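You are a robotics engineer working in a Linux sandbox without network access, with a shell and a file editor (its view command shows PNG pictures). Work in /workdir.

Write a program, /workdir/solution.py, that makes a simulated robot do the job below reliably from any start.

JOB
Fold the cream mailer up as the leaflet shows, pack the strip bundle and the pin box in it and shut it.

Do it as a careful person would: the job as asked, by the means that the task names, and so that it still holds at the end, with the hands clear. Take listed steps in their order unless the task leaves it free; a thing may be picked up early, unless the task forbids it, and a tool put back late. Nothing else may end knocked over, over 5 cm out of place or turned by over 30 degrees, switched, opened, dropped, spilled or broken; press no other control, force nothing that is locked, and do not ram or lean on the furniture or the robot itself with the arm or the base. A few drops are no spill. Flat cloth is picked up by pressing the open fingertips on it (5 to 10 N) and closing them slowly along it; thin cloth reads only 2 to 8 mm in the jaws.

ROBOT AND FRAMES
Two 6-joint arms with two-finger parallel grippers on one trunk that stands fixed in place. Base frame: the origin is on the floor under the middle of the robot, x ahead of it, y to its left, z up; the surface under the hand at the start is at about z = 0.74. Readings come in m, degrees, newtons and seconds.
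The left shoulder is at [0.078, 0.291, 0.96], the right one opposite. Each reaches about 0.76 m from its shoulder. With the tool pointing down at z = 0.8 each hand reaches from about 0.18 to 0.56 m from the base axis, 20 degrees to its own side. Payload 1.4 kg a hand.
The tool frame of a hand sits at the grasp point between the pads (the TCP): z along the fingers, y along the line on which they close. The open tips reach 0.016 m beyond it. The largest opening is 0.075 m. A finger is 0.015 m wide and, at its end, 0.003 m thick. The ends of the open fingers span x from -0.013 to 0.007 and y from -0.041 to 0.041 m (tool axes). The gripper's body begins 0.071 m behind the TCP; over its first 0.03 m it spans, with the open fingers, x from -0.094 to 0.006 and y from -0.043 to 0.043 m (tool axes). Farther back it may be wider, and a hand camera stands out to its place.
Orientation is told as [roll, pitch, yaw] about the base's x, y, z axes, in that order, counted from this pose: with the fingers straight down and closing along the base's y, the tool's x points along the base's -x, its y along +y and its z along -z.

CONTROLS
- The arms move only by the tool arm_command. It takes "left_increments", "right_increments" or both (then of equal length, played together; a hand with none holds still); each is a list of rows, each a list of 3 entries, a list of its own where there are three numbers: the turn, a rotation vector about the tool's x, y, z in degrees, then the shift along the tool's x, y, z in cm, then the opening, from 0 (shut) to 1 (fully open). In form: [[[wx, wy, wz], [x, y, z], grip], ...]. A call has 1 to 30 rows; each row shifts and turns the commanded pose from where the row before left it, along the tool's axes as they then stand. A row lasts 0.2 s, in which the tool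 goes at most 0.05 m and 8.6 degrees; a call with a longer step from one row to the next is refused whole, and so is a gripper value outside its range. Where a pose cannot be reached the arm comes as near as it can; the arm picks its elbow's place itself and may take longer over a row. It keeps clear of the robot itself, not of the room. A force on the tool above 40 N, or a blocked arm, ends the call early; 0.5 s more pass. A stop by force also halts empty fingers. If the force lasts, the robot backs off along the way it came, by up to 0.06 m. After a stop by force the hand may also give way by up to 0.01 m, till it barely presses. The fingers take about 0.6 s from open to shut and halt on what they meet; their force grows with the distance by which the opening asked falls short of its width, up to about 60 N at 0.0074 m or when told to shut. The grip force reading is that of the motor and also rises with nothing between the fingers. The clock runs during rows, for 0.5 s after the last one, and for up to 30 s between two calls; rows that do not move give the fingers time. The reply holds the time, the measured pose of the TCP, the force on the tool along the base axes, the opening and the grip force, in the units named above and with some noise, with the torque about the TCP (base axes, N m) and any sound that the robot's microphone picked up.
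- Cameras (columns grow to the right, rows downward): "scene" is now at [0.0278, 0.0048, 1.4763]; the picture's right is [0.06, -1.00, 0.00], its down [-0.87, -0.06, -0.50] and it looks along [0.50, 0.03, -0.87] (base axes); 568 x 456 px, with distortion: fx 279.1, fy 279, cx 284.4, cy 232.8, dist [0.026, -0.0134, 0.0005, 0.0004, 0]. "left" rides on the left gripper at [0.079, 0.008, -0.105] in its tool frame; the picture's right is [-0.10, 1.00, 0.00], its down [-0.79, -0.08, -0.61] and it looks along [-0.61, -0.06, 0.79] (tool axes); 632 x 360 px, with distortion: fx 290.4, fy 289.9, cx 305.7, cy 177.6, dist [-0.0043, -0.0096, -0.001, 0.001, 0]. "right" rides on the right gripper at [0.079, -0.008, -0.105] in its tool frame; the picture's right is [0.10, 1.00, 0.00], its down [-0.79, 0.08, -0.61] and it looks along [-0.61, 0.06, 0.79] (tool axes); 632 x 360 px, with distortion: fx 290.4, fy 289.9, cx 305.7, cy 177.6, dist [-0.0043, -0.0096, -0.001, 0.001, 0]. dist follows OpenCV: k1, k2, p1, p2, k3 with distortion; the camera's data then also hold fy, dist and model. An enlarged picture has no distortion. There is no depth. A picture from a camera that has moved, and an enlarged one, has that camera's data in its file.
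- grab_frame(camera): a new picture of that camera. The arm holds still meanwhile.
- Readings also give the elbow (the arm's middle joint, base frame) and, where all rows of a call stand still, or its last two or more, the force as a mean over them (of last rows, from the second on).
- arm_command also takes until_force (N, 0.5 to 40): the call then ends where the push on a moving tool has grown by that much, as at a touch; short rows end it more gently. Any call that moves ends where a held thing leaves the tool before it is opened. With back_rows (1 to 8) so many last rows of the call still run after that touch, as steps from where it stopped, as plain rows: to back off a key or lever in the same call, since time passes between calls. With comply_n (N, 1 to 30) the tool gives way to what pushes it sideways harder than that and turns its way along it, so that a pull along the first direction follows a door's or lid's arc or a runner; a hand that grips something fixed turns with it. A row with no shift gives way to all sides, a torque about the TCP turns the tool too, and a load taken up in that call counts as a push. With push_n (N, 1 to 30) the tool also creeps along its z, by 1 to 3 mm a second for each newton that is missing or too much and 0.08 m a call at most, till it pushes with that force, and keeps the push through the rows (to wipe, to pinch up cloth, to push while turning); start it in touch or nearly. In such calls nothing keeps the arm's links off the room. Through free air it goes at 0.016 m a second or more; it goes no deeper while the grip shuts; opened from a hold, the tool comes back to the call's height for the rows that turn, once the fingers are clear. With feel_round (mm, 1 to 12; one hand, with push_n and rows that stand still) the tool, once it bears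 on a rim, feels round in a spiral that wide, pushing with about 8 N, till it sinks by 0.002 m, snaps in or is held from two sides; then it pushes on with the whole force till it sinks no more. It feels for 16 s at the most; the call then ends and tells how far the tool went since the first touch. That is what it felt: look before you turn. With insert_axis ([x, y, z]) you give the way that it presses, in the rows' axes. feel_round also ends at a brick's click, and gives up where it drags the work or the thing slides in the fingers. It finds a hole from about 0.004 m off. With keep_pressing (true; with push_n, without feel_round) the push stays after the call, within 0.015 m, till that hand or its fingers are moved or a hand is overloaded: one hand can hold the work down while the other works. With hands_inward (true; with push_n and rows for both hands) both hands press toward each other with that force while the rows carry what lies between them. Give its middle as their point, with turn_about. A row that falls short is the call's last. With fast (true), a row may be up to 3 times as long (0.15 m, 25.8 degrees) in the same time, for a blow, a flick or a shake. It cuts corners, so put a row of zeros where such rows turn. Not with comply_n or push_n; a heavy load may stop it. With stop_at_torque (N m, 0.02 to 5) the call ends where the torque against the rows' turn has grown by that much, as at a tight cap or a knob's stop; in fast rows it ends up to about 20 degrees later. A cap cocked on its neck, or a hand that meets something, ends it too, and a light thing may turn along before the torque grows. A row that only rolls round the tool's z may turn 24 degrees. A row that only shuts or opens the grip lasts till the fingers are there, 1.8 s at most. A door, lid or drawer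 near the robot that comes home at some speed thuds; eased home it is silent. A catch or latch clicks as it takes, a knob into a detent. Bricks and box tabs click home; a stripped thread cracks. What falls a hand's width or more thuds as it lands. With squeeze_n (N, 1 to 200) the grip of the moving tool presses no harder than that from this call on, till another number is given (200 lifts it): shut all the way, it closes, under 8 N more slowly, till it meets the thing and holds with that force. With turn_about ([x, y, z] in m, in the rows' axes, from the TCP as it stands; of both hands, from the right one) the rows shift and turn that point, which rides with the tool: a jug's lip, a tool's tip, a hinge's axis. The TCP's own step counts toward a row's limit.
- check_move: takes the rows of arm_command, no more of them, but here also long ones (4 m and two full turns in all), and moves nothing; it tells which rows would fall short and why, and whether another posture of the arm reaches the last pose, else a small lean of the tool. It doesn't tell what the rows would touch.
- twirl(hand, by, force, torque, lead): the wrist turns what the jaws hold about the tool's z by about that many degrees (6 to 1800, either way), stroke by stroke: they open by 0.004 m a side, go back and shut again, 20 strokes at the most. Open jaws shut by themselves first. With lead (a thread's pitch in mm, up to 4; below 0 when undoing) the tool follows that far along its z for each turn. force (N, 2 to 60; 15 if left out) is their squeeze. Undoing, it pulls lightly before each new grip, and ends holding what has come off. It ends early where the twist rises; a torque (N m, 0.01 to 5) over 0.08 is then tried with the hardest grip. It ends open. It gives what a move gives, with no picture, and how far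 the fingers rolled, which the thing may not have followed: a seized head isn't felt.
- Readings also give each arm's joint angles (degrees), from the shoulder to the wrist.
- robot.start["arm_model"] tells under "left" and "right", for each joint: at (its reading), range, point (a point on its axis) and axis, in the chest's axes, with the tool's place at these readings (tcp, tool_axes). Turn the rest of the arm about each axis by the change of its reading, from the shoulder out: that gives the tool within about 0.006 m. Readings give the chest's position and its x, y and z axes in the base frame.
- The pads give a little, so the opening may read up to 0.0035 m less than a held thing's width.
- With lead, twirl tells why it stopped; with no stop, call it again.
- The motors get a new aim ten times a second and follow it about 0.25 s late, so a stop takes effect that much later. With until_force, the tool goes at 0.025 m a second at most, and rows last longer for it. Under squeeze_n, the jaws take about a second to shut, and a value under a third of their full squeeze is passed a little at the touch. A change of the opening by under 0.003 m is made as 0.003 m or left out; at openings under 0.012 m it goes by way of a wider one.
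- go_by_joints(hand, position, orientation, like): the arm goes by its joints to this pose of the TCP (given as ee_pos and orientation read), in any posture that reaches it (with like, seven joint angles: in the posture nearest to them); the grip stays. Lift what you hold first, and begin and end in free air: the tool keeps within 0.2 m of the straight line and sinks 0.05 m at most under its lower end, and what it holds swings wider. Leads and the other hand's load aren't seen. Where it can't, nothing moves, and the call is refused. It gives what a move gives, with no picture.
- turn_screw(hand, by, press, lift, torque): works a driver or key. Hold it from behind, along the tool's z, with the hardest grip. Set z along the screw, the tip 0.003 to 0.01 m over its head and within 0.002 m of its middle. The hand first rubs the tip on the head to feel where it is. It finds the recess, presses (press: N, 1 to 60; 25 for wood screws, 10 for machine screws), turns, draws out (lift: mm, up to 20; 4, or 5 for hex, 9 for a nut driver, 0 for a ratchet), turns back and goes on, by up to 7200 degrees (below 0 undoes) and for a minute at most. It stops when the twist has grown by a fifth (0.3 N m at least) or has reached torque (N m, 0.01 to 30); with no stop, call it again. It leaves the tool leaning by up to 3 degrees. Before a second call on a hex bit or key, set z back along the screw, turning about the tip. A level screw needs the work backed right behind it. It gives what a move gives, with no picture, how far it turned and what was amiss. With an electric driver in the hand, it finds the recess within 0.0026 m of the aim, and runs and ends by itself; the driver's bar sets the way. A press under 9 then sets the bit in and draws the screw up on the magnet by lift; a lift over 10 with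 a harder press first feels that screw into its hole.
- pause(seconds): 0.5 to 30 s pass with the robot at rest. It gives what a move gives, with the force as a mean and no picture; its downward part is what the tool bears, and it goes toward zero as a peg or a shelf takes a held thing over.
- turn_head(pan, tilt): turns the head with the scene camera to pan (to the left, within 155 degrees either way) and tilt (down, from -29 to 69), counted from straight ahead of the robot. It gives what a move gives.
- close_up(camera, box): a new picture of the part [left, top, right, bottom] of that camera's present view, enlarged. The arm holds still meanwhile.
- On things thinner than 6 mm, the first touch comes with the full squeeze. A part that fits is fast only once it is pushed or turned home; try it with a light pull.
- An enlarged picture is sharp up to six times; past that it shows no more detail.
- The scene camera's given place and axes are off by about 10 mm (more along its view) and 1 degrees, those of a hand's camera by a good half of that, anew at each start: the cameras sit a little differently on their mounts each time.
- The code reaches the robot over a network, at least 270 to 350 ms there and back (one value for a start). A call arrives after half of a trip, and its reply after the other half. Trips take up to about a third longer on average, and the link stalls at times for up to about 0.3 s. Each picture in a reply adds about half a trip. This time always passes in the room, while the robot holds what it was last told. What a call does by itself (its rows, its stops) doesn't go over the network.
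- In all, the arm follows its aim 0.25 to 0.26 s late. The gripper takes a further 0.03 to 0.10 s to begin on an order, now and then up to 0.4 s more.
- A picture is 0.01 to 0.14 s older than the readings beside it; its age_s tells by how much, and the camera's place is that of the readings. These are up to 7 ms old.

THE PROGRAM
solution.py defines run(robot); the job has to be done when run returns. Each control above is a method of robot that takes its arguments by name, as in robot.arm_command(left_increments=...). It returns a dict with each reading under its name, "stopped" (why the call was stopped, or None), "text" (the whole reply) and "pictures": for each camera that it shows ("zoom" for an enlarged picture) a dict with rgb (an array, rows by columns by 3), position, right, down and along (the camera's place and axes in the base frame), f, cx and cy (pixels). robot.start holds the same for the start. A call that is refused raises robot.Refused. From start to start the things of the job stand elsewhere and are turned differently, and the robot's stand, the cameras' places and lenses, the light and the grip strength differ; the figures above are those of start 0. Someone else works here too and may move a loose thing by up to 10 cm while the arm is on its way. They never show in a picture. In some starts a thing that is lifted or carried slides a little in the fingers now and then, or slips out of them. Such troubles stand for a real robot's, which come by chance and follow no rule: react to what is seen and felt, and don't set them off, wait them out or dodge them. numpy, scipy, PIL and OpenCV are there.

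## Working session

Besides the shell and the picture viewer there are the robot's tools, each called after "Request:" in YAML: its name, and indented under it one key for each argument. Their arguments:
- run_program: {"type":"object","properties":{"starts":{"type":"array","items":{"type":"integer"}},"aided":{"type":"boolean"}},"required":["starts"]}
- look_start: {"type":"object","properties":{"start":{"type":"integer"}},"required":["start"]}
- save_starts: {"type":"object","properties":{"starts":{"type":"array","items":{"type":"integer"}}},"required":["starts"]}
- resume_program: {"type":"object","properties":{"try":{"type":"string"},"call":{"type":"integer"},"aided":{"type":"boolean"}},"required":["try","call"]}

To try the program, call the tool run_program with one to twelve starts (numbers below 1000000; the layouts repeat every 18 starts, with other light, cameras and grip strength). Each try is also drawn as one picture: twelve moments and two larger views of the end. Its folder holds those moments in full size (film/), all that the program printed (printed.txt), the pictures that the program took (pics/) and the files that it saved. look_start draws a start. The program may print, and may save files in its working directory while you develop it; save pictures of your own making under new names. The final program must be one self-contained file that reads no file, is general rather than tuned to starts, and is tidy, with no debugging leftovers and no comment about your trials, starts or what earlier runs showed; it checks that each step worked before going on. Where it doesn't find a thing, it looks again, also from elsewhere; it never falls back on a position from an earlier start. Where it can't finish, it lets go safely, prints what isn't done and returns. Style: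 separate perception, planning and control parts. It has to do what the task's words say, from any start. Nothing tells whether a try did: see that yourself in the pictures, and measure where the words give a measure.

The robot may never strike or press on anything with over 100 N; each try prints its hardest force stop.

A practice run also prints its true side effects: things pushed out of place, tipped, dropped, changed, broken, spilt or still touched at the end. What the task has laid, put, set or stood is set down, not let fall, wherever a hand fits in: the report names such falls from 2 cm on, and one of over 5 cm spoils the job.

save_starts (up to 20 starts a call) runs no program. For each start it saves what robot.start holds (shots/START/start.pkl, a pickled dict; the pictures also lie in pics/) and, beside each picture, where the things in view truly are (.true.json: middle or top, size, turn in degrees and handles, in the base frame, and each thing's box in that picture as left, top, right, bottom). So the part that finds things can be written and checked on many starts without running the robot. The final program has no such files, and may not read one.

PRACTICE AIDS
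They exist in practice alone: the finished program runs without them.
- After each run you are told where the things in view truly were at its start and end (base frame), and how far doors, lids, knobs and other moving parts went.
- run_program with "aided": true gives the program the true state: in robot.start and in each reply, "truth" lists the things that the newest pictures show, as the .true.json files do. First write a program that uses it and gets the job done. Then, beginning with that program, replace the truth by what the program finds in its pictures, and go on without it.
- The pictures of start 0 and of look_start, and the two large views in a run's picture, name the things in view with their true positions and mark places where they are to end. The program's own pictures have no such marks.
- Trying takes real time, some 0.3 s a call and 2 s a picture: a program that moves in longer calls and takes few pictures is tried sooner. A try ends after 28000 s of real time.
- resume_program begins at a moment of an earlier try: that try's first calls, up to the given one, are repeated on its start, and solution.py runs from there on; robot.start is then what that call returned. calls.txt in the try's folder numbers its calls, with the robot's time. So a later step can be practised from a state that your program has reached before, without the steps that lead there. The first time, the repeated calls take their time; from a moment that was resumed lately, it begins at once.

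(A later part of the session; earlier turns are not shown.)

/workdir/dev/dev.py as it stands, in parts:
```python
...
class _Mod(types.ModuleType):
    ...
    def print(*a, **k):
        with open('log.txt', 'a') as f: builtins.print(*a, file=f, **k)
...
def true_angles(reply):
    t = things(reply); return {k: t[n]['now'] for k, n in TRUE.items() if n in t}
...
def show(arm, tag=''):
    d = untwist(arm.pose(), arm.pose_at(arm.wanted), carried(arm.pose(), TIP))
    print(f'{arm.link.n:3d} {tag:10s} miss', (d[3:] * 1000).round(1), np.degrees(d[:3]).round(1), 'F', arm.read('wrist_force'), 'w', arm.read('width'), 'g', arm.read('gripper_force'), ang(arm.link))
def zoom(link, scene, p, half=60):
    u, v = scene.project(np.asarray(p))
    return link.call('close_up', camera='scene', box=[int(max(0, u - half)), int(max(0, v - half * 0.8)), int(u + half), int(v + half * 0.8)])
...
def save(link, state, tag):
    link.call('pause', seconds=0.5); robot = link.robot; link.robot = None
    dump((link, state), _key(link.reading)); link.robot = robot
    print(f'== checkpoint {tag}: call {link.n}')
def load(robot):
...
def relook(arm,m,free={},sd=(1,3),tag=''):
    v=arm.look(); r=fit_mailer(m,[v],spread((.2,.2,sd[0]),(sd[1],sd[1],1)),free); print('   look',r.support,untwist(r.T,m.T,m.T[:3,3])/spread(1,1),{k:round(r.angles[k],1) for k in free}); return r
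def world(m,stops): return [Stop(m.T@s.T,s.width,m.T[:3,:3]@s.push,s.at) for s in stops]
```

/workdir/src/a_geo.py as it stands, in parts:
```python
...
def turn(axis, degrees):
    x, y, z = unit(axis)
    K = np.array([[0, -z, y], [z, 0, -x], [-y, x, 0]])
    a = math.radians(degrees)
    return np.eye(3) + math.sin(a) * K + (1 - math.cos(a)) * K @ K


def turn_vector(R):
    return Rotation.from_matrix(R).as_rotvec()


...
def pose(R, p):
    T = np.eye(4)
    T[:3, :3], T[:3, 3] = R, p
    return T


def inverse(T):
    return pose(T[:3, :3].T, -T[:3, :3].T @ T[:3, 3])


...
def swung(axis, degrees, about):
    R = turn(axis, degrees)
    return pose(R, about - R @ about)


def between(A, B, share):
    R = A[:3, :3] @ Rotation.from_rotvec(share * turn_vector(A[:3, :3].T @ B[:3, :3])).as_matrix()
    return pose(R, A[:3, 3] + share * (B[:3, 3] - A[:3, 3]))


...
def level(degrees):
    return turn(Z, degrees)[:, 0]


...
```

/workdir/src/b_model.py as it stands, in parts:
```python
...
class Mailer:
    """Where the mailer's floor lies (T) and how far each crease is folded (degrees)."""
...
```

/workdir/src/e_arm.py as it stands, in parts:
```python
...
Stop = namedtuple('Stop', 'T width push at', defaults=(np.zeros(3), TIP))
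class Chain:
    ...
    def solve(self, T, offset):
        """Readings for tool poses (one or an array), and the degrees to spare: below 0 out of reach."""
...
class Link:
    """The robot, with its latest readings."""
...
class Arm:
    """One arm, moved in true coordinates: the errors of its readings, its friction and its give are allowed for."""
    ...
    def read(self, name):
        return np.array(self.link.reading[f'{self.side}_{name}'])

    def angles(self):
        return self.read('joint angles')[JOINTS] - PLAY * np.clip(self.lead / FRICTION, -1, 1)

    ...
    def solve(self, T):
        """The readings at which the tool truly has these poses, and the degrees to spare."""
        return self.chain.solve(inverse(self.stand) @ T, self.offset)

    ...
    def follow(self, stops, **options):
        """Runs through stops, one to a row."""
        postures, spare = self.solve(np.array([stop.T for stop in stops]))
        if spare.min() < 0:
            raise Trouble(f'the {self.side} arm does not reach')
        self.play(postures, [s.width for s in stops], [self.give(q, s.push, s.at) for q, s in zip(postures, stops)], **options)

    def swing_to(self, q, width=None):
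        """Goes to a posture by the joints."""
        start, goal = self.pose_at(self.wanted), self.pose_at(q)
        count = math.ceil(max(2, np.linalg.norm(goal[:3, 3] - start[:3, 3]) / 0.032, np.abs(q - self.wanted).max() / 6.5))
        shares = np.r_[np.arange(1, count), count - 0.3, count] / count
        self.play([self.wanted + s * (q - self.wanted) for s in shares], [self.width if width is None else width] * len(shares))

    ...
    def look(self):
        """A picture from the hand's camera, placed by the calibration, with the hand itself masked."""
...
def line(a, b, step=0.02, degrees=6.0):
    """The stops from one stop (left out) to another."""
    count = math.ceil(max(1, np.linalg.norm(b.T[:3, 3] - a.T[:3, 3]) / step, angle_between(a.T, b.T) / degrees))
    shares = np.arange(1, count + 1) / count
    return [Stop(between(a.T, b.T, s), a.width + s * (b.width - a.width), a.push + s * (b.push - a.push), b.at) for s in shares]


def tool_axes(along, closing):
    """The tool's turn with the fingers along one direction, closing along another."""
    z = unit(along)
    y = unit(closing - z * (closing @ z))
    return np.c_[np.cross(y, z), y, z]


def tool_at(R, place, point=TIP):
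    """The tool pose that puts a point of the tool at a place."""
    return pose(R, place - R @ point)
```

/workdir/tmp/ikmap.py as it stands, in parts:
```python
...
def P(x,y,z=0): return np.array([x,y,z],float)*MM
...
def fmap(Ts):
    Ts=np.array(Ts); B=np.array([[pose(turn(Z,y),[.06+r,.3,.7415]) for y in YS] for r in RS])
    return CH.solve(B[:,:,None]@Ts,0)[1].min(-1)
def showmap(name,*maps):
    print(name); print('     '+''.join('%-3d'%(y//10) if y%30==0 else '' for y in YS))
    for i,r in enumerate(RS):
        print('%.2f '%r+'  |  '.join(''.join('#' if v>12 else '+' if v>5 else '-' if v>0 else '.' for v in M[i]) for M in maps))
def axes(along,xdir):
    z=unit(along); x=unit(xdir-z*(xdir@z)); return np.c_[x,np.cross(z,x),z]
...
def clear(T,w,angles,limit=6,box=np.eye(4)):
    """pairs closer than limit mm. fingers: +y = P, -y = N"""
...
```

```bash
cd /workdir && cat src/e_arm.py
```

```text
# ================================================================ control

JOINTS = [0, 1, 3, 4, 5, 6]                                # the readings that belong to real joints
GAIN = np.array([80.0, 80, 80, 10, 10, 10])                # N m per radian of lag
FRICTION = np.array([0.4, 0.85, 0.55, 0.65, 0.55, 0.5])    # degrees by which a joint trails its command
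PLAY = np.array([0.155, 0, 0, 0, 0, 0])                    # degrees by which a link trails its motor
OPEN = 0.075

# One stop on a hand's way: tool pose, opening, and the force it is to exert at a point of the tool.
Stop = namedtuple('Stop', 'T width push at', defaults=(np.zeros(3), TIP))


class Chain:
    """An arm's joints as the robot describes them."""

    def __init__(self, model, chest):
        self.zero = np.array(model['at'])[JOINTS]
        self.limits = np.array(model['range'])[JOINTS]
        self.points = np.array(model['point'])[JOINTS] + chest
        self.axes = np.array([unit(model['axis'][j]) for j in JOINTS])
        U, _, V = np.linalg.svd(np.array(model['tool_axes']).T)
        self.tool = pose(U @ V, np.array(model['tcp']) + chest)
        tool, points, axes = self.place(np.array([0, 0, 90, 90, 90, 0.0]))
        wrist = np.r_[points[5, :2], points[4, 2]]
        forearm = points[3] - points[2]
        self.root = np.r_[points[0, :2], points[1, 2]]
        self.wrist = carried(inverse(tool), wrist)
        self.links = [points[1, 0] - points[0, 0], points[2, 2] - points[1, 2], np.linalg.norm(forearm), points[3, 2] - wrist[2]]
        self.crank = math.atan2(forearm[2], forearm[0])
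        self.sense = np.sign([axes[0, 2], 1, 1, 1, axes[4, 0], axes[5, 2]])

    def place(self, q):
        """The tool pose, and a point on each joint's axis and the axes."""
        T, points, axes = np.eye(4), [], []
        for point, axis, angle in zip(self.points, self.axes, q - self.zero):
            points.append(carried(T, point))
            axes.append(T[:3, :3] @ axis)
            T = T @ swung(axis, angle, point)
        return T @ self.tool, np.array(points), np.array(axes)

    def solve(self, T, offset):
        """Readings for tool poses (one or an array), and the degrees to spare: below 0 out of reach."""
        R = T[..., :3, :3]
        wrist = T[..., :3, 3] + R @ self.wrist - self.root
        yaw = np.arctan2(wrist[..., 1], wrist[..., 0])
        out = np.stack([np.cos(yaw), np.sin(yaw), 0 * yaw], -1)
        along, aside = np.sum(R[..., 2] * out, -1), np.sum(R[..., 2] * np.cross(Z, out), -1)
        pitch = np.arctan2(along, -R[..., 2, 2])
        normal = out * np.cos(pitch)[..., None] + Z * np.sin(pitch)[..., None]
        roll = np.arctan2(np.sum(R[..., 1] * normal, -1), -np.sum(R[..., 0] * normal, -1))
        r = np.hypot(wrist[..., 0], wrist[..., 1]) - self.links[0] - self.links[3] * np.sin(pitch)
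        h = wrist[..., 2] + self.links[3] * np.cos(pitch)
        upper, fore, d = self.links[1], self.links[2], np.hypot(r, h)
        cosine = (d * d - upper ** 2 - fore ** 2) / (2 * upper * fore)
        bend = np.arccos(np.clip(cosine, -1, 1))
        shoulder = np.arctan2(r, h) - np.arctan2(fore * np.sin(bend), upper + fore * np.cos(bend))
        elbow = bend + self.crank
        q = np.degrees(np.stack([yaw, shoulder, elbow, -pitch - shoulder - elbow, np.arcsin(np.clip(aside, -1, 1)), -roll], -1))
        q = q * self.sense + [0, 0, 0, 180, 90, 0] - offset
        spare = np.minimum(q - self.limits[:, 0], self.limits[:, 1] - q).min(-1)
        return q, np.minimum(spare, (upper + fore - d) / MM - 4)


class Link:
    """The robot, with its latest readings."""

    def __init__(self, robot):
        self.robot, self.reading = robot, robot.start

    def call(self, name, **arguments):
        reply = getattr(self.robot, name)(**arguments)
        if 'left_ee_pos' in reply:
            self.reading = reply
        return reply


class Arm:
    """One arm, moved in true coordinates: the errors of its readings, its friction and its give are allowed for."""

    def __init__(self, link, side):
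        self.link, self.side = link, side
        start = link.reading
        self.chain = Chain(start['arm_model'][side], np.array(start['chest position']))
        self.base = self.chain.points[0] * [1, 1, 0]
        self.offset, self.stand, self.lead = np.zeros(6), np.eye(4), np.zeros(6)
        self.mount = inverse(self.pose()) @ View(start['pictures'][side]).told
        self.width = float(self.read('width'))
        self.take_up()

    def read(self, name):
        return np.array(self.link.reading[f'{self.side}_{name}'])

    def angles(self):
        return self.read('joint angles')[JOINTS] - PLAY * np.clip(self.lead / FRICTION, -1, 1)

    def pose_at(self, q):
        return self.stand @ self.chain.place(q + self.offset)[0]

    def pose(self):
        return self.pose_at(self.angles())

    def take_up(self):
        """Takes the present posture for what is wanted and commanded."""
        self.lead = np.zeros(6)
        self.wanted = self.angles()
        self.aim = self.chain.place(self.wanted)[0]

    def solve(self, T):
        """The readings at which the tool truly has these poses, and the degrees to spare."""
        return self.chain.solve(inverse(self.stand) @ T, self.offset)

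    def give(self, q, push, at):
        """How far each joint has to be commanded past its place for the tool to exert a force."""
        T, points, axes = self.chain.place(q + self.offset)
        return np.degrees(np.cross(axes, carried(T, at) - points) @ push / GAIN)

    def _rows(self, commands, widths):
        """As many of the commands as fit in one call, as rows, and the command that each row serves."""
        rows, sources = [], []
        for i, (q, width) in enumerate(zip(commands, widths)):
            goal, start = self.chain.place(np.clip(q, *self.chain.limits.T))[0], self.aim
            count = math.ceil(max(1, np.linalg.norm(goal[:3, 3] - start[:3, 3]) / 0.048, angle_between(start, goal) / 8.3))
            if len(rows) + count > 30:
                break
            for k in range(count):
                T = between(start, goal, (k + 1) / count)
                D = inverse(self.aim) @ T
                rows.append([np.degrees(turn_vector(D[:3, :3])).tolist(), (100 * D[:3, 3]).tolist(),
                             float(np.clip(width / OPEN, 0, 1))])
                sources.append(i)
                self.aim = T
        return rows, sources

    def _send(self, commands, widths, **options):
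        self.width = widths[-1]
        while len(commands):
            rows, sources = self._rows(commands, widths)
            reply = self.link.call('arm_command', **{f'{self.side}_increments': rows}, **options)
            stopped, done = reply['stopped'] or '', sources[-1]
            if 'left the tool' in stopped:
                self.aim = self.chain.place(self.read('joint angles')[JOINTS])[0]
                row = re.search(r'row (\d+)', stopped)
                done = sources[int(row.group(1)) - 1] - 1 if row else done - 1
            elif stopped or any('out of reach' in key for key in reply):
                self.take_up()
                raise Trouble(f'the {self.side} arm was stopped: {stopped or "out of reach"}')
            commands, widths = commands[done + 1:], widths[done + 1:]

    def play(self, postures, widths, extras=None, **options):
        """Runs through postures, each commanded ahead by the joints' friction."""
        commands = []
        for k, q in enumerate(postures):
            self.lead = np.clip(self.lead + 4 * (q - self.wanted), -FRICTION, FRICTION)
            self.wanted = q
            commands.append(q + self.lead + (0 if extras is None else extras[k]))
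        self._send(commands, widths, **options)

    def follow(self, stops, **options):
        """Runs through stops, one to a row."""
        postures, spare = self.solve(np.array([stop.T for stop in stops]))
        if spare.min() < 0:
            raise Trouble(f'the {self.side} arm does not reach')
        self.play(postures, [s.width for s in stops], [self.give(q, s.push, s.at) for q, s in zip(postures, stops)], **options)

    def swing_to(self, q, width=None):
        """Goes to a posture by the joints."""
        start, goal = self.pose_at(self.wanted), self.pose_at(q)
        count = math.ceil(max(2, np.linalg.norm(goal[:3, 3] - start[:3, 3]) / 0.032, np.abs(q - self.wanted).max() / 6.5))
        shares = np.r_[np.arange(1, count), count - 0.3, count] / count
        self.play([self.wanted + s * (q - self.wanted) for s in shares], [self.width if width is None else width] * len(shares))

    def settle(self, within=1.0 * MM):
        """Nudges the joints that friction has left short, till the fingertips are where they are wanted."""
        for _ in range(4):
            miss = untwist(self.pose_at(self.wanted), self.pose(), carried(self.pose(), TIP))
            if np.linalg.norm(miss[3:]) < within and np.linalg.norm(miss[:3]) < 15 * within:
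                break
            short = self.wanted - self.angles()
            same_way = short * self.lead > 0
            nudged = np.where(same_way, self.lead + short, np.sign(short) * FRICTION * 0.9)
            self.lead = np.where(np.abs(short) > 0.12, nudged, self.lead)
            self._send([self.wanted + self.lead], [self.width])

    def calibrate(self, sightings):
        """Fits the joints' offsets and the arm's stand to pairs of readings and true camera poses."""
        def apply(x):
            self.offset, self.stand = 3 * x[:6], twist(x[6:] * spread((0.3, 0.3, 1), (12, 6, 4)), self.base + Z)

        def misfit(x):
            apply(x)
            misses = [untwist(T, self.pose_at(q) @ self.mount, carried(self.pose_at(q), TIP)) for q, T in sightings]
            return np.r_[(np.array(misses) / spread(0.25, 0.8)).ravel(), x]

        apply(least_squares(misfit, np.zeros(12), loss='soft_l1', f_scale=3).x)

    def look(self):
        """A picture from the hand's camera, placed by the calibration, with the hand itself masked."""
        view = View(self.link.call('grab_frame', camera=self.side)['pictures'][self.side])
        view.q = self.angles()
        tool = self.pose()
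        view.T = tool @ self.mount
        for part in hand_parts(float(self.read('width')))[:9]:
            view.hide(carried(tool, part))
        return view


def line(a, b, step=0.02, degrees=6.0):
    """The stops from one stop (left out) to another."""
    count = math.ceil(max(1, np.linalg.norm(b.T[:3, 3] - a.T[:3, 3]) / step, angle_between(a.T, b.T) / degrees))
    shares = np.arange(1, count + 1) / count
    return [Stop(between(a.T, b.T, s), a.width + s * (b.width - a.width), a.push + s * (b.push - a.push), b.at) for s in shares]


def tool_axes(along, closing):
    """The tool's turn with the fingers along one direction, closing along another."""
    z = unit(along)
    y = unit(closing - z * (closing @ z))
    return np.c_[np.cross(y, z), y, z]


def tool_at(R, place, point=TIP):
    """The tool pose that puts a point of the tool at a place."""
    return pose(R, place - R @ point)
```

```bash
cd /workdir && cat dev/dev.py dev/cal0.py dev/e8.py dev/e7.py; cat mk.sh last.sh lib.py
```

```text
# ---- development helpers
import pickle, os, glob, sys, types, builtins, traceback
class _Mod(types.ModuleType):
    def __getattr__(self, k):
        try: return globals()[k]
        except KeyError: raise AttributeError(k)
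def _hook():
    sys.modules['<run_path>'] = _Mod('<run_path>')
if __name__ == '<run_path>':
    def print(*a, **k):
        with open('log.txt', 'a') as f: builtins.print(*a, file=f, **k)
else: _hook()
def dump(x, name): _hook(); pickle.dump(x, open(name, 'wb'))
np.set_printoptions(precision=2, suppress=True, linewidth=200)
TRUE = {'front': 'front wall', 'back': 'back wall', 'lid': 'lid', 'tuck': 'tuck flap'}
for _t, _w in (('+', 'right'), ('-', 'left')):
    TRUE.update({'ear_f' + _t: _w + ' front ear', 'ear_b' + _t: _w + ' back ear', 'outer' + _t: _w + ' outer wall', 'top' + _t: _w + ' wall top', 'inner' + _t: _w + ' inner wall', 'wing' + _t: _w + ' lid wing'})
def things(reply): return {t['name'].replace('cream mailer ', ''): t for t in reply.get('truth', [])}
def true_angles(reply):
    t = things(reply); return {k: t[n]['now'] for k, n in TRUE.items() if n in t}
def true_pose(reply):
    m = things(reply)['cream mailer']; return pose(turn(Z, m['yaw']), np.r_[m['centre'][:2], 0.7415])
def overlay(mailer, view, scale=1):
    im = cv2.resize(view.rgb, None, fx=scale, fy=scale, interpolation=cv2.INTER_CUBIC).copy()
    im[cv2.resize(view.hidden.astype(np.uint8), None, fx=scale, fy=scale) > 0, 2] = 90
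    P, uv, n, owner = edge_points(mailer, view)[:4]
    if len(P):
        offset, ok = find_edges(view, view.light, uv, n, 2)
        for p, good in zip((uv + 0.5) * scale - 0.5, ok & (np.abs(offset) < 1.2)):
            cv2.circle(im, tuple(np.rint(p * 8).astype(int)), 10, (0, 200, 0) if good else (255, 0, 0), -1, cv2.LINE_AA, 3)
    return im
_call = Link.call
def _logged(self, name, **kw):
    r = _call(self, name, **kw); self.n = getattr(self, 'n', 0) + 1
    if 'truth' in r: self.truth = r
    for l in r['text'].split('\n'):
        k = l.split(':')[0]
        if name in ('arm_command', 'pause', 'go_by_joints') and not any(k.endswith(e) for e in ('time_s', 'ee_pos', 'orientation', 'wrist_force', 'mean force', 'torque', 'width', 'gripper_force', 'joint angles', 'elbow', 'z of', 'chest position', 'chest axes', 'tilt', 'pressing with')): print('   #', self.n, l[:250])
    return r
Link.call = _logged
def ang(link, *names):
    a = true_angles(link.truth); m = things(link.truth).get('cream mailer')
    return ' '.join(f'{k}={v:.0f}' for k, v in a.items() if (k in names if names else abs(v) > 0.7)) + (f" | {m['centre']} {m['yaw']} t{m['tilt']}" if m else '')
def show(arm, tag=''):
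    d = untwist(arm.pose(), arm.pose_at(arm.wanted), carried(arm.pose(), TIP))
    print(f'{arm.link.n:3d} {tag:10s} miss', (d[3:] * 1000).round(1), np.degrees(d[:3]).round(1), 'F', arm.read('wrist_force'), 'w', arm.read('width'), 'g', arm.read('gripper_force'), ang(arm.link))
def zoom(link, scene, p, half=60):
    u, v = scene.project(np.asarray(p))
    return link.call('close_up', camera='scene', box=[int(max(0, u - half)), int(max(0, v - half * 0.8)), int(u + half), int(v + half * 0.8)])
def _key(r): return '/workdir/states/%.1f_%s.pkl' % (r['time_s'], '_'.join('%.4f' % x for x in r['left_ee_pos']))
def save(link, state, tag):
    link.call('pause', seconds=0.5); robot = link.robot; link.robot = None
    dump((link, state), _key(link.reading)); link.robot = robot
    print(f'== checkpoint {tag}: call {link.n}')
def load(robot):
    if not robot.start['time_s']: return None, None
    want = np.r_[robot.start['time_s'] * 0.01, robot.start['left_ee_pos']]
    far = lambda f: np.linalg.norm(np.array(os.path.basename(f)[:-4].split('_'), float) * [0.01, 1, 1, 1] - want)
    name = min(glob.glob('/workdir/states/*.pkl'), key=far); print('resumed from', name, far(name))
    _hook(); link, state = pickle.load(open(name, 'rb')); link.robot = robot; link.reading = robot.start
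    for a in state:
        if isinstance(a, Arm): a.chain = Chain(pickle.load(open('/workdir/shots/12/start.pkl', 'rb'))['arm_model'][a.side], np.array([0, 0, .96])) if not hasattr(a.chain, 'links') else a.chain
    return link, state

def P(x,y,z=0): return np.array([x,y,z],float)*MM
def axes(along,xdir):
    z=unit(along); x=unit(xdir-z*(xdir@z)); return np.c_[x,np.cross(z,x),z]
def relook(arm,m,free={},sd=(1,3),tag=''):
    v=arm.look(); r=fit_mailer(m,[v],spread((.2,.2,sd[0]),(sd[1],sd[1],1)),free); print('   look',r.support,untwist(r.T,m.T,m.T[:3,3])/spread(1,1),{k:round(r.angles[k],1) for k in free}); return r
def world(m,stops): return [Stop(m.T@s.T,s.width,m.T[:3,:3]@s.push,s.at) for s in stops]
LOOKS=[(0,10,0,.25),(35,10,70,.23),(30,30,-60,.22),(-35,10,-80,.23),(-30,30,60,.22),(0,35,0,.2)]
def calibrate(link,arm,m):
    c=m.at(0,20); rad=unit((c-arm.base)*[1,1,0]); tan=np.cross(Z,rad); seen=[]
    for k,(side,out,roll,dist) in enumerate(LOOKS):
        best=None
        for shrink in (1,.8,.6,.4):
            R=turn(rad,side*shrink)@turn(tan,-out*shrink)@turn(Z,roll*shrink)@tool_axes(-Z,tan)
            if np.cross(R[:,1],R[:,2])@R[:,0]<0: print('bad')
            look=R@arm.mount[:3,2]
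            T=tool_at(R,c-look*dist,arm.mount[:3,3]); T[2,3]=max(T[2,3],0.82); q,sp=arm.solve(T)
            P=carried(T,np.vstack(hand_parts(OPEN)))
            if sp>6 and look[2]<-0.5 and P[:,0].min()>0.17: break
        arm.swing_to(q,OPEN); v=arm.look()
        if k==0:
            w=View(link.call('grab_frame',camera=arm.side)['pictures'][arm.side]); arm.mount=fit_mount(w,arm.mount,float(arm.read('width'))); v=arm.look()
        v.spread=spread(4,15) if k<2 else spread(1.5,6); T0=v.T.copy()
        for tr in range(8):
            v.T=twist(np.random.randn(6)*spread(2.5,4)*(tr>0),T0[:3,3])@T0
            r=fit_mailer(m,[v],np.ones(6)*1e-6,{},reaches=(40,30,20,14,10,6,4,3,2,2)[(k>1)*2:]); sc=r.support[0][0]/max(1,r.support[0][1])
            if sc>0.75: break
        print('cal',k,r.support,untwist(v.T,T0,carried(arm.pose(),TIP))/spread(1,1))
        if sc>0.75: seen.append((v.q,v.T)); arm.calibrate(seen)
    print('offsets',arm.offset,arm.stand[:3,3]*1000)
def run(robot):
    import time
    link,S=load(robot)
    arm,m,scene=S
    def fork(a,w,out=0,F=0):
        T=swung(-X,a,P(0,-56.5))@tool_at(turn(Z,-15)@axes(Y,-X),P(-35,-80-out))
        return Stop(T,w,-Z*F)
    rest=77
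    for top,hold in ((130,1),(130,30),(130,90),(140,30)):
        m.angles['front']=rest
        arm.swing_to(arm.solve(m.T@fork(rest,.03,70).T)[0],.03); m=relook(arm,m,{'front':2}); rest=m.angles['front']
        arm.follow(world(m,line(fork(rest,.03,70),fork(rest,.03),.012)),squeeze_n=200); show(arm,'in')
        arm.follow(world(m,[fork(rest,w) for w in (.02,.01,0,0,0)])); show(arm,'grip')
        last=rest
        for a in (100,115,top):
            arm.follow(world(m,[fork(b,0,0,5) for b in np.linspace(last,a,5)[1:]])); show(arm,f'turn {a}'); last=a
        for k in range(3):
            a+=top-true_angles(link.truth)['front']; arm.follow(world(m,[fork(a,0,0,5)]*2)); show(arm,f'turn {a:.0f}')
        for k in range(math.ceil(hold/30)): link.call('pause',seconds=min(hold,30)); show(arm,'held')
        arm.follow(world(m,[fork(b,0,0,3) for b in np.linspace(a,90,8)[1:]]+[fork(85,w) for w in (.01,.02,.03,.03)]+line(fork(85,.03),fork(85,.03,70)))); show(arm,f'away {top} {hold}')
        rest=true_angles(link.truth)['front']; print('REST',top,hold,rest)
    save(link,(arm,m,scene),'front1')
exec(open('/workdir/dev/cal0.py').read())
def relook(arm,m,free={},sd=(1,3)):
    v=arm.look(); r=fit_mailer(m,[v],spread((.2,.2,sd[0]),(sd[1],sd[1],1)),free); print('   look',r.support,untwist(r.T,m.T,m.T[:3,3])/spread(1,1),{k:round(r.angles[k],1) for k in free}); return r
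def run(robot):
    link,S=load(robot)
    arm,m,scene=S
    m.angles['front']=true_angles(link.truth)['front']; F=25
    for k in range(2):
        ex,ey,_=m.T[:3,:3].T
        u,o=-ex,-ey; C=m.at(-35,-56.5,1.5); L=.0585; d=.045
        R=tool_axes(-Z,o)
        if R[0,0]>0: R=R@turn(Z,180)
        sA=-np.sign(R[:,1]@o)
        def stop(t,w,F,dz=0,cw=None,A=C-o*d):
            at=np.array([0,sA*(w/2+.001),.016]); return Stop(tool_at(turn(u,t)@R,A+Z*dz-o*.001,at),w if cw is None else cw,-Z*F,at)
        a=stop(0,.072,0,.08)
        if k==0: arm.swing_to(arm.solve(a.T,arm.wanted),.072); m=relook(arm,m,{'front':2})
    b=stop(8,.072,0,0)
    arm.follow(line(a,b,.008)+[b._replace(push=-Z*F*k/4) for k in(1,2,3,4)],squeeze_n=200); show(arm,'press')
    arm.follow([stop(t,.072,F) for t in (14,20,26,32,38)]); show(arm,'tilt')
    for w in np.arange(.064,.011,-.005):
        arm.follow([stop(38,w+.0025,F),stop(38,w,F)]); show(arm,'close')
        if arm.read('gripper_force')>25: break
    arm.look(); zoom(link,scene,C,50)
    link.call('pause',seconds=5); show(arm,'held')
    arm.follow([stop(38+(3-38)*s,w+(.07-w)*s,F) for s in np.linspace(0,1,10)[1:]]); show(arm,'rest'); w=.07
    a=stop(3,w,0,0); arm.follow([a]+line(a,stop(3,w,0,.08))); show(arm,'away')
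    arm.look(); save(link,(arm,m,scene),'front1')
#!/bin/bash
# mk.sh [experiment]: build solution.py (with dev helpers if an experiment is named)
cd /workdir
if [ -n "$1" ]; then cat src/*.py dev/dev.py dev/$1.py > solution.py; else cat src/*.py > solution.py; fi
python3 -m py_compile solution.py && echo built
#!/bin/bash
# last.sh [n]: log of the newest run(s)
cd /workdir; p=$(ls runs | tail -1 | cut -d_ -f1); for d in runs/${p}_*; do echo "=== $d"; cut -c1-${W:-200} $d/log.txt | tail -${1:-100}; tail -${2:-3} $d/printed.txt | cut -c1-250; done
import glob as _g
for _f in sorted(_g.glob('/workdir/src/*.py'))+['/workdir/dev/dev.py']: exec(compile(open(_f).read(),_f,'exec'))
def grid(ims,cols,out='/workdir/tmp/a.png'):
    h=max(i.shape[0] for i in ims); w=max(i.shape[1] for i in ims); W=np.zeros((h*((len(ims)+cols-1)//cols),w*cols,3),np.uint8)
    for k,i in enumerate(ims): W[k//cols*h:k//cols*h+i.shape[0],k%cols*w:k%cols*w+i.shape[1]]=i
    cv2.imwrite(out,W[...,::-1])
```

```bash
cd /workdir && ls runs runs/022_start12 runs/022_start12/film tmp start0/pics; cat tools.py; cat tmp/ikmap.py
```

```text
runs:
002_start1
003_start7
004_start7
005_start7
006_start7
007_start7
008_start7
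009_start7
010_start7
011_start10
011_start12
011_start13
012_start12
012_start7
013_start10
013_start12
013_start7
014_start10
014_start12
014_start7
015_start12
016_start12
017_start12
018_start12
019_start12
020_start12
021_start12
022_start12

runs/022_start12:
calls.txt
film
film.png
log.txt
pics
printed.txt
solution.py

runs/022_start12/film:
00_218s.png
01_230s.png
02_242s.png
03_256s.png
04_286s.png
05_303s.png
06_303s.png
07_336s.png
08_367s.png
09_398s.png
10_448s.png
11_453s.png

start0/pics:
000_left.json
000_left.png
000_right.json
000_right.png
000_scene.json
000_scene.png

tmp:
a.png
b.png
cal.py
cal2.py
cal3.py
calres.pkl
e_arm_new.py
fing.py
fing2.py
fitflat.py
g.py
ikmap.py
m1.py
m2.py
r.py
sheet0.png
sheet1.png
sheet2.png
stiff.py
top.py
import sys,glob,os
from PIL import Image, ImageDraw
def sheet(files,out='tmp/a.png',cols=3,scale=1.0):
    ims=[Image.open(f).convert('RGB') for f in files]
    ims=[i.resize((int(i.width*scale),int(i.height*scale)),Image.LANCZOS) for i in ims]
    w=max(i.width for i in ims); h=max(i.height for i in ims)
    rows=(len(ims)+cols-1)//cols
    W=Image.new('RGB',(w*min(cols,len(ims)),h*rows))
    for k,(i,f) in enumerate(zip(ims,files)):
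        ImageDraw.Draw(i).text((3,3),os.path.basename(f)[:-4],fill=(255,255,0))
        W.paste(i,((k%cols)*w,(k//cols)*h))
    W.save(out)
if __name__=='__main__':
    a=sys.argv[1:]
    cols=3;scale=1.0
    while a and a[0].startswith('-'):
        if a[0]=='-c': cols=int(a[1])
        if a[0]=='-s': scale=float(a[1])
        a=a[2:]
    sheet(a,cols=cols,scale=scale)
exec(open('/workdir/lib.py').read())
s0=pickle.load(open('/workdir/shots/12/start.pkl','rb'))
CH=Chain(s0['arm_model']['left'],np.array(s0['chest position']))
def P(x,y,z=0): return np.array([x,y,z],float)*MM
RS=np.arange(.20,.561,.03); YS=np.arange(-180,180,10)
def fmap(Ts):
    Ts=np.array(Ts); B=np.array([[pose(turn(Z,y),[.06+r,.3,.7415]) for y in YS] for r in RS])
    return CH.solve(B[:,:,None]@Ts,0)[1].min(-1)
def showmap(name,*maps):
    print(name); print('     '+''.join('%-3d'%(y//10) if y%30==0 else '' for y in YS))
    for i,r in enumerate(RS):
        print('%.2f '%r+'  |  '.join(''.join('#' if v>12 else '+' if v>5 else '-' if v>0 else '.' for v in M[i]) for M in maps))
def axes(along,xdir):
    z=unit(along); x=unit(xdir-z*(xdir@z)); return np.c_[x,np.cross(z,x),z]
from scipy.spatial import ConvexHull
PARTN=['A1','A2','A3','A4','B1','B2','B3','B4','rack','motor','cam','stalk']
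def cloud(step=2.0):
    out={}
    for n in NAMES:
        o=SHAPE.outline[n]; lo,hi=o.min(0),o.max(0)
        g=np.stack(np.meshgrid(np.arange(lo[0],hi[0],step*MM),np.arange(lo[1],hi[1],step*MM)),-1).reshape(-1,2); g=g[in_polygon(g,o)]
        e=[a+s*(b-a) for a,b in zip(o,np.roll(o,-1,0)) for s in np.linspace(0,1,int(np.linalg.norm(b-a)/MM)+2)]
        g=np.r_[g,e]; out[n]=np.r_[np.c_[g,0*g[:,0]+HALF],np.c_[g,0*g[:,0]-HALF]]
    return out
CLOUD=cloud(3)
def clear(T,w,angles,limit=6,box=np.eye(4)):
    """pairs closer than limit mm. fingers: +y = P, -y = N"""
    fr=Mailer(box,angles).frames(); W=inverse(T); res=[]
    pts={n:carried(W@fr[n],CLOUD[n]) for n in NAMES}
    for k,part in enumerate(hand_parts(w)):
        nm=['P1','P2','P3','P4','N1','N2','N3','N4','rack','motor','cam','stalk'][k]
        E=ConvexHull(part).equations; lo,hi=part.min(0)-limit*MM,part.max(0)+limit*MM
        z=(carried(T,part)[:,2].min()+HALF)/MM
        if z<limit: res.append((nm,'table',z))
        for n,p in pts.items():
            p=p[np.all((p>lo)&(p<hi),1)]
            if len(p):
                d=(p@E[:,:3].T+E[:,3]).max(1).min()/MM
                if d<limit: res.append((nm,n,d))
    return ' '.join(f'{a}:{b}={d:.0f}' for a,b,d in res)
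```

View /workdir/start0/pics/000_scene.png

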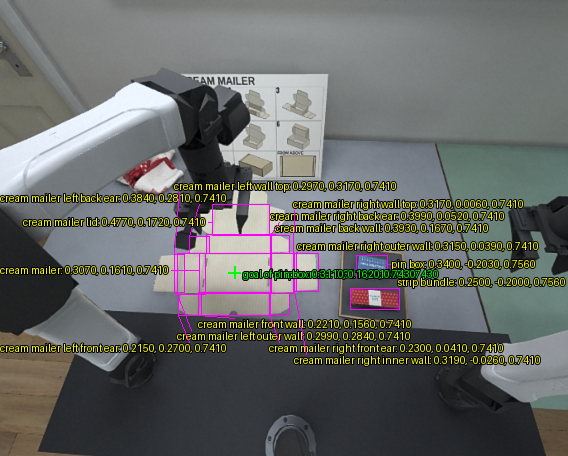

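```bash
cd /workdir
cat > dev/e9.py <<'E'
def run(robot):
    link=Link(robot); L,R=Arm(link,'left'),Arm(link,'right')
    c=np.array([.36,.10,.86])
    def hand(arm,p,tilt,az,roll):
        # az: heading from the tip to the wrist
        rad=level(az+180); tan=np.cross(Z,rad)
        return tool_at(turn(tan,-tilt)@turn(Z,roll)@tool_axes(-Z,tan),p)
    first=True
    for rt,raz,rroll in ((20,-110,0),(35,-100,0),(35,-100,90),(50,-100,0)):
        L.swing_to(L.solve(hand(L,np.array([.36,.42,.9]),0,180,0))[0],.04)
        q,sp=R.solve(hand(R,c,rt,raz,rroll)); print('right',rt,raz,rroll,sp)
        if sp<0: continue
        R.swing_to(q,0)
        for lt,laz,lroll in ((0,150,0),(0,150,-60),(0,150,60),(0,150,100),(20,90,0),(20,90,90),(40,90,0),(40,90,90)):
            a=hand(L,c+[0,.3,0],lt,laz,lroll); b=hand(L,c,lt,laz,lroll)
            q,sp=L.solve(a)
            if sp<0 or L.solve(b)[1]<0: print('  left',lt,laz,lroll,'unreachable'); continue
            rows=[]; cur=L.aim
            for T in [a]+[between(a,b,(k+1)/29) for k in range(29)]:
                D=inverse(cur)@T; rows.append([np.degrees(turn_vector(D[:3,:3])).tolist(),(100*D[:3,3]).tolist(),.55]); cur=T
            try:
                r=robot.check_move(left_increments=rows)
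                print('  left',lt,laz,lroll,r['text'][:330 if first else 150].replace('\n',' | ')); first=False
            except Exception as e: print('  left',lt,laz,lroll,'ERR',e)
E
./mk.sh e9
```

```text
built
```

Request:
run_program:
  starts: [12]
  aided: true

```text
start 12: the program ran to its end; ended at 31 s after 36 calls; force stops 0; side effects: none; picture: runs/023_start12/film.png
truly, at the start (base frame, m): cream mailer middle [0.396, 0.21, 0.741], turned 9.0 degrees; strip bundle middle [0.318, -0.092, 0.756], turned 101.0 degrees; cream mailer inside top [0.396, 0.214, 0.743], turned 9.0 degrees; pin box middle [0.406, -0.074, 0.756], turned 94.0 degrees; cream mailer left back ear middle [0.27, 0.276, 0.741], turned to 0.0 degrees (shut 90.0, open 0.0); cream mailer left outer wall middle [0.275, 0.191, 0.741], turned to -0.0 degrees (shut 90.0, open 0.0); cream mailer back wall middle [0.383, 0.295, 0.741], turned to -0.0 degrees (shut 90.0, open 0.0); cream mailer left wall top middle [0.242, 0.186, 0.741], turned to 0.0 degrees (shut 90.0, open 0.0); cream mailer left lid wing middle [0.267, 0.363, 0.741], turned to 0.0 degrees (shut 90.0, open 0.0); cream mailer left inner wall middle [0.21, 0.181, 0.741], turned to 0.0 degrees (shut 90.0, open 0.0); cream mailer lid middle [0.37, 0.378, 0.741], turned to -0.0 degrees (shut 90.0, open 0.0); cream mailer left front ear middle [0.296, 0.108, 0.741], turned to -0.0 degrees (shut 90.0, open 0.0); cream mailer front wall middle [0.41, 0.125, 0.741], turned to 0.0 degrees (shut 90.0, open 0.0); cream mailer right back ear middle [0.496, 0.311, 0.741], turned to 0.0 degrees (shut 90.0, open 0.0); cream mailer tuck flap middle [0.357, 0.458, 0.741], turned to -0.0 degrees (shut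 90.0, open 0.0); cream mailer right lid wing middle [0.472, 0.395, 0.741], turned to 0.0 degrees (shut 90.0, open 0.0)
truly, at the end (base frame, m): cream mailer middle [0.396, 0.21, 0.741], turned 9.0 degrees; strip bundle middle [0.318, -0.092, 0.756], turned 101.0 degrees; cream mailer inside top [0.396, 0.214, 0.743], turned 9.0 degrees; pin box middle [0.406, -0.074, 0.756], turned 94.0 degrees; cream mailer left front ear middle [0.296, 0.108, 0.741], turned to -0.0 degrees (shut 90.0, open 0.0); cream mailer front wall middle [0.41, 0.125, 0.741], turned to 0.0 degrees (shut 90.0, open 0.0); cream mailer lid middle [0.37, 0.378, 0.741], turned to -0.0 degrees (shut 90.0, open 0.0); cream mailer tuck flap middle [0.357, 0.458, 0.741], turned to -0.0 degrees (shut 90.0, open 0.0); cream mailer left outer wall middle [0.275, 0.191, 0.741], turned to -0.0 degrees (shut 90.0, open 0.0); cream mailer left wall top middle [0.242, 0.186, 0.741], turned to 0.0 degrees (shut 90.0, open 0.0); black order tray middle [0.362, -0.085, 0.745], turned 98.0 degrees; cream mailer left lid wing middle [0.267, 0.363, 0.741], turned to 0.0 degrees (shut 90.0, open 0.0); cream mailer right lid wing middle [0.472, 0.395, 0.741], turned to 0.0 degrees (shut 90.0, open 0.0); cream mailer back wall middle [0.383, 0.295, 0.741], turned to -0.0 degrees (shut 90.0, open 0.0); cream mailer left inner wall middle [0.21, 0.181, 0.741], turned to 0.0 degrees (shut 90.0, open 0.0); cream mailer right front ear middle [0.523, 0.144, 0.741], turned to -0.0 degrees (shut 90.0, open 0.0)
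truly, parts that move: cream mailer left back ear turns from 90 (shut) to 0 (open) degrees: 0 at the start, 0 to 0 on the way, 0 at the end; cream mailer left outer wall turns from 90 (shut) to 0 (open) degrees: -0 at the start, -0 to -0 on the way, -0 at the end; cream mailer back wall turns from 90 (shut) to 0 (open) degrees: -0 at the start, -0 to -0 on the way, -0 at the end; cream mailer left wall top turns from 90 (shut) to 0 (open) degrees: 0 at the start, 0 to 0 on the way, 0 at the end; cream mailer left lid wing turns from 90 (shut) to 0 (open) degrees: 0 at the start, 0 to 0 on the way, 0 at the end; cream mailer left inner wall turns from 90 (shut) to 0 (open) degrees: 0 at the start, 0 to 0 on the way, 0 at the end; cream mailer lid turns from 90 (shut) to 0 (open) degrees: -0 at the start, -0 to -0 on the way, -0 at the end; cream mailer left front ear turns from 90 (shut) to 0 (open) degrees: -0 at the start, -0 to -0 on the way, -0 at the end
```

```bash
cd /workdir && W=360 ./last.sh
```

```text
=== runs/023_start12
right 20 -110 0 38.10229923104893
  left 0 150 0 left hand would fall short: row 18, 19, 20, 21, 22, 23, 24, 25, 26, 27, 28, 29, 30 (row 18: the arm would meet the other arm; short by 0.009 m and 0.0 degrees; no clear posture reaches the last pose from here)
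  left 0 150 -60 left hand would fall short: row 16, 17, 18, 19, 20, 21, 22, 23, 24, 25, 26, 27, 28, 29, 30 (row 16: the arm would meet the other arm; short by 0.012 m
  left 0 150 60 left hand would fall short: row 22, 23, 24, 25, 26, 27, 28, 29, 30 (row 22: the arm would meet the other arm; short by 0.006 m and 0.0 degrees; no cle
  left 0 150 100 left hand would fall short: row 23, 24, 25, 26, 27, 28, 29, 30 (row 23: the arm would meet the other arm; short by 0.01 m and 0.0 degrees; no clear po
  left 20 90 0 left hand would fall short: row 22, 23, 24, 25, 26, 27, 28, 29, 30 (row 22: the arm would meet the other arm; short by 0.009 m and 0.0 degrees; no cle
  left 20 90 90 left hand would fall short: row 26, 27, 28, 29, 30 (row 26: the arm would meet the other arm; short by 0.008 m and 0.0 degrees; no clear posture reach
  left 40 90 0 unreachable
  left 40 90 90 every row is in reach
right 35 -100 0 62.05673593507703
  left 0 150 0 left hand would fall short: row 24, 25, 26, 27, 28, 29, 30 (row 24: the arm would meet the other arm; short by 0.012 m and 0.0 degrees; no clear postu
  left 0 150 -60 left hand would fall short: row 21, 22, 23, 24, 25, 26, 27, 28, 29, 30 (row 21: the arm would meet the other arm; short by 0.009 m and 0.0 degrees; no
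  left 0 150 60 left hand would fall short: row 28, 29, 30 (row 28: the arm would meet the other arm; short by 0.01 m and 0.0 degrees; no clear posture reaches the la
  left 0 150 100 left hand would fall short: row 27, 28, 29, 30 (row 27: the arm would meet the other arm; short by 0.009 m and 0.0 degrees; no clear posture reaches t
  left 20 90 0 left hand would fall short: row 27, 28, 29, 30 (row 27: the arm would meet the other arm; short by 0.008 m and 0.0 degrees; no clear posture reaches t
  left 20 90 90 every row is in reach
  left 40 90 0 unreachable
  left 40 90 90 every row is in reach
right 35 -100 90 4.4352122921006725
  left 0 150 0 every row is in reach
  left 0 150 -60 left hand would fall short: row 25, 26, 27, 28, 29, 30 (row 25: the arm would meet the other arm; short by 0.004 m and 0.0 degrees; no clear posture r
  left 0 150 60 every row is in reach
  left 0 150 100 left hand would fall short: row 28, 29, 30 (row 28: the arm would meet the other arm; short by 0.012 m and 0.0 degrees; no clear posture reaches the l
  left 20 90 0 every row is in reach
  left 20 90 90 every row is in reach
  left 40 90 0 unreachable
  left 40 90 90 every row is in reach
right 50 -100 0 62.61920514659468
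  left 0 150 0 left hand would fall short: row 29, 30 (row 29: the arm would meet the other arm; short by 0.005 m and 0.0 degrees; no clear posture reaches the last 
  left 0 150 -60 left hand would fall short: row 25, 26, 27, 28, 29, 30 (row 25: the arm would meet the other arm; short by 0.009 m and 0.0 degrees; no clear posture r
  left 0 150 60 every row is in reach
  left 0 150 100 left hand would fall short: row 29, 30 (row 29: the arm would meet the other arm; short by 0.009 m and 0.0 degrees; no clear posture reaches the last 
  left 20 90 0 every row is in reach
  left 20 90 90 every row is in reach
  left 40 90 0 unreachable
  left 40 90 90 every row is in reach
```

```bash
cd /workdir
cat > tmp/m3.py <<'E'
exec(open('/workdir/tmp/ikmap.py').read())
def fork(phi,a,lean,x=-35):
    return swung(-X,phi,P(0,56.5))@swung(-X,a,P(0,-56.5))@tool_at(turn(Z,-lean)@axes(Y,-X),P(x,-80))
path=[(0,33),(0,60),(0,95),(30,95),(60,92),(80,72),(100,52),(120,35),(138,20),(0,140)]
for leans in ((0,15),(25,35)):
    showmap(f'lean {leans}',*[fmap([fork(p,a,l) for p,a in path]) for l in leans])
for p,a in path: print(p,a,clear(fork(p,a,15),0,{'front':a,'back':p},10,swung(-X,p,P(0,56.5))))
E
python3 tmp/m3.py
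```

```text
lean (0, 15)
     -18-15-12-9 -6 -3 0  3  6  9  12 15 
0.20 .....................-..............  |  ....................--..............
0.23 ....................................  |  ....................-+..............
0.26 ....................................  |  ....................+-..............
0.29 ....................................  |  ....................+...............
0.32 ....................................  |  ....................-...............
0.35 ....................................  |  ....................................
0.38 ....................................  |  ....................................
0.41 ....................................  |  ....................................
0.44 ....................................  |  ....................................
0.47 ....................................  |  ....................................
0.50 ....................................  |  ....................................
0.53 ....................................  |  ....................................
0.56 ....................................  |  ....................................
lean (25, 35)
     -18-15-12-9 -6 -3 0  3  6  9  12 15 
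0.20 ...................-................  |  ....................................
0.23 ...................--...............  |  ...................-................
0.26 ...................-+-..............  |  ..................--................
0.29 ...................+#-..............  |  ..................-+-...............
0.32 ...................+#...............  |  ..................-#+-..............
0.35 ...................++...............  |  ..................+##-..............
0.38 ...................#-...............  |  ..................+##...............
0.41 ...................#................  |  ..................###...............
0.44 ...................#................  |  ..................###...............
0.47 ...................+................  |  ..................##................
0.50 ....................................  |  ..................+#................
0.53 ....................................  |  ...................#................
0.56 ....................................  |  ....................................
0 33 P1:front=-1 P2:front=-0 N1:front=-1 N2:front=-0
0 60 P1:front=-1 P2:front=-0 N1:front=-1 N2:front=-0
0 95 P1:front=-1 P2:front=-0 N1:front=-1 N2:front=-0
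30 95 P1:front=-1 P2:front=-0 N1:front=-1 N2:front=-0
60 92 P1:front=-1 P2:front=-0 N1:front=-1 N2:front=-0
80 72 P1:front=-1 P2:front=-0 N1:front=-1 N2:front=-0
100 52 P1:front=-1 P2:front=-0 N1:front=-1 N2:front=-0
120 35 P1:front=-1 P2:front=-0 N1:front=-1 N2:front=-0
138 20 P1:front=-1 P2:front=-0 N1:front=-1 N2:front=-0
0 140 P1:floor=8 P1:front=-1 P2:front=-0 N1:floor=8 N1:front=-1 N2:front=-0
```

```bash
cd /workdir && cat > tmp/m3.py <<'E'
exec(open('/workdir/tmp/ikmap.py').read())
def fork(phi,a,lean,x=-35):
    return swung(-X,phi,P(0,56.5))@swung(-X,a,P(0,-56.5))@tool_at(turn(Z,-lean)@axes(Y,-X),P(x,-80))
pa=[(0,33),(0,60),(0,95)]; pb=[(0,95),(30,95),(60,92),(80,72),(100,52),(120,35),(138,20)]; pc=[(0,90),(0,140)]
for l in (20,30):
    showmap(f'lean {l}: fork | tip | overfold',*[fmap([fork(p,a,l) for p,a in path]) for path in (pa,pb,pc)])
print(clear(fork(0,33,30),0.03,{'front':33},15),'|',clear(fork(0,140,30),0,{'front':140},15),'|',clear(fork(0,90,35),0,{'front':90},15))
E
python3 tmp/m3.py
```

```text
lean 20: fork | tip | overfold
     -18-15-12-9 -6 -3 0  3  6  9  12 15 
0.20 ...............+++++#+-.............  |  ....................+-..............  |  .........+#++----++#-...............
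0.23 ...............++####+..............  |  ....................++-.............  |  .........+###++++###+-..............
0.26 ..............-+#####-..............  |  ...................-+#-.............  |  .........-++#########+-....-........
0.29 ..............+#####+...............  |  ...................-##-.............  |  ..........-++########++---++-.......
0.32 .............-######+...............  |  ...................-##+.............  |  ............+##########+++##+.......
0.35 .............+######-...............  |  ...................-###-............  |  .............+##############+.......
0.38 .............+######................  |  ...................-###+............  |  .............-##############+.......
0.41 .........-...#######................  |  ...................-####............  |  ..............+#############+.......
0.44 ........-+..+######+................  |  ...................-####-...........  |  ...............#############+.......
0.47 ........-#++#######.................  |  ...................-####-...........  |  ...............+##########+.........
0.50 ........-##########.................  |  ...................-####+...........  |  ................########+...........
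0.53 ........+#########..................  |  ....................####+...........  |  .................######.............
0.56 ..........+#######..................  |  ....................##+.............  |  .................-###-..............
lean 30: fork | tip | overfold
     -18-15-12-9 -6 -3 0  3  6  9  12 15 
0.20 ...................-+++-............  |  ...................-................  |  ..........-++-....--................
0.23 ................---+++-.............  |  ...................+-...............  |  ..........+#++----++................
0.26 ...............-+++##+..............  |  ...................++-..............  |  .........-++#+++++++-.....-.........
0.29 ...............-#####+..............  |  ...................++-..............  |  ..........-+########+-...-+-........
0.32 ..............-+#####-..............  |  ...................##+..............  |  ...........-+########+---+#+........
0.35 ..............+######...............  |  ...................###-.............  |  ............-##########+###+........
0.38 .........-....+######...............  |  ...................###+.............  |  .............+##############........
0.41 .........+....######+...............  |  ...................####-............  |  .............-##############-.......
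0.44 .........+-..-######................  |  ...................####+............  |  ..............##############........
0.47 .........++--+######................  |  ...................####+...-........  |  ..............-###########+.........
0.50 .........##++######+................  |  ...................####+............  |  ...............##########-..........
0.53 .........+#########.................  |  ...................#####............  |  ................########............
0.56 ..........+########.................  |  ...................#####............  |  ................#######.............
P1:floor=14 P1:front=13 P2:front=14 N1:table=-2 N1:front=13 N2:table=6 N2:front=14 N3:table=10 N4:table=13 rack:table=9 | P1:table=13 P1:floor=7 P1:front=-1 P2:front=-0 P3:front=7 N1:table=15 N1:floor=8 N1:front=-1 N2:front=-0 N3:front=7 rack:floor=11 | P1:floor=13 P1:front=-1 P2:front=-0 P3:front=4 P4:front=15 N1:floor=13 N1:front=-1 N2:front=-0 N3:front=4 N4:front=15
```

```bash
cd /workdir && cat > dev/e10.py <<'E'
def run(robot):
    link,S=load(robot)
    arm,m,scene=S
    def fork(a,w,out=0,F=0,phi=0,f=0):
        T=swung(-X,phi,P(0,56.5))@swung(-X,a,P(0,-56.5))@tool_at(turn(Z,-20)@axes(Y,-X),P(-25,-82-out))
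        return Stop(T,w,-Z*F+Y*f)
    rest=m.angles['front']=true_angles(link.truth)['front']
    arm.swing_to(arm.solve(m.T@fork(50,.02,90).T)[0],.02); m=relook(arm,m,{'front':2}); rest=m.angles['front']
    arm.follow(world(m,line(fork(50,.02,90),fork(rest+3,.02,50))+line(fork(rest+3,.02,50),fork(rest+2,.02),.008)),squeeze_n=200); show(arm,'in')
    arm.follow(world(m,[fork(rest+2,w) for w in (.01,0,0,0)])); show(arm,'grip')
    arm.follow(world(m,[fork(b,0,0,4) for b in np.linspace(rest,90,12)[1:]])); show(arm,'up')
    save(link,(arm,m,scene),'forked')
    goal=Mailer(pose(turn(Z,12),[.44,.2,m.T[2,3]]))
    a=world(m,[fork(90,0)])[0]; b=world(goal,[fork(90,0)])[0]
    arm.follow(line(a,b,.01)); show(arm,'moved'); m=goal
    key=np.array([(0,90,3,0),(30,95,3,0),(60,92,4,0),(80,72,7,2),(100,52,7,1),(120,35,6,0),(138,22,5,-1)],float)
    def at(phi):
        a,F,f=[np.interp(phi,key[:,0],key[:,k]) for k in (1,2,3)]; return fork(a,0,0,F,phi,f)
    last=0
    for phi in (20,40,60,70,80,90,100,120,138):
        arm.follow(world(m,[at(p) for p in np.linspace(last,phi,5)[1:]])); show(arm,f'phi {phi}'); last=phi
        if phi in (60,100,138): zoom(link,scene,m.at(0,56,50),110)
    arm.look()
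    for phi in (100,70,40,0):
        arm.follow(world(m,[fork(np.interp(p,(0,70,100,138),(90,65,50,22)),0,0,1,p) for p in np.linspace(last,phi,8)[1:]])); show(arm,f'phi {phi}'); last=phi
    arm.look(); zoom(link,scene,m.at(0,56,50),110)
    save(link,(arm,m,scene),'tipped')
E
./mk.sh e10
```

```text
built
```

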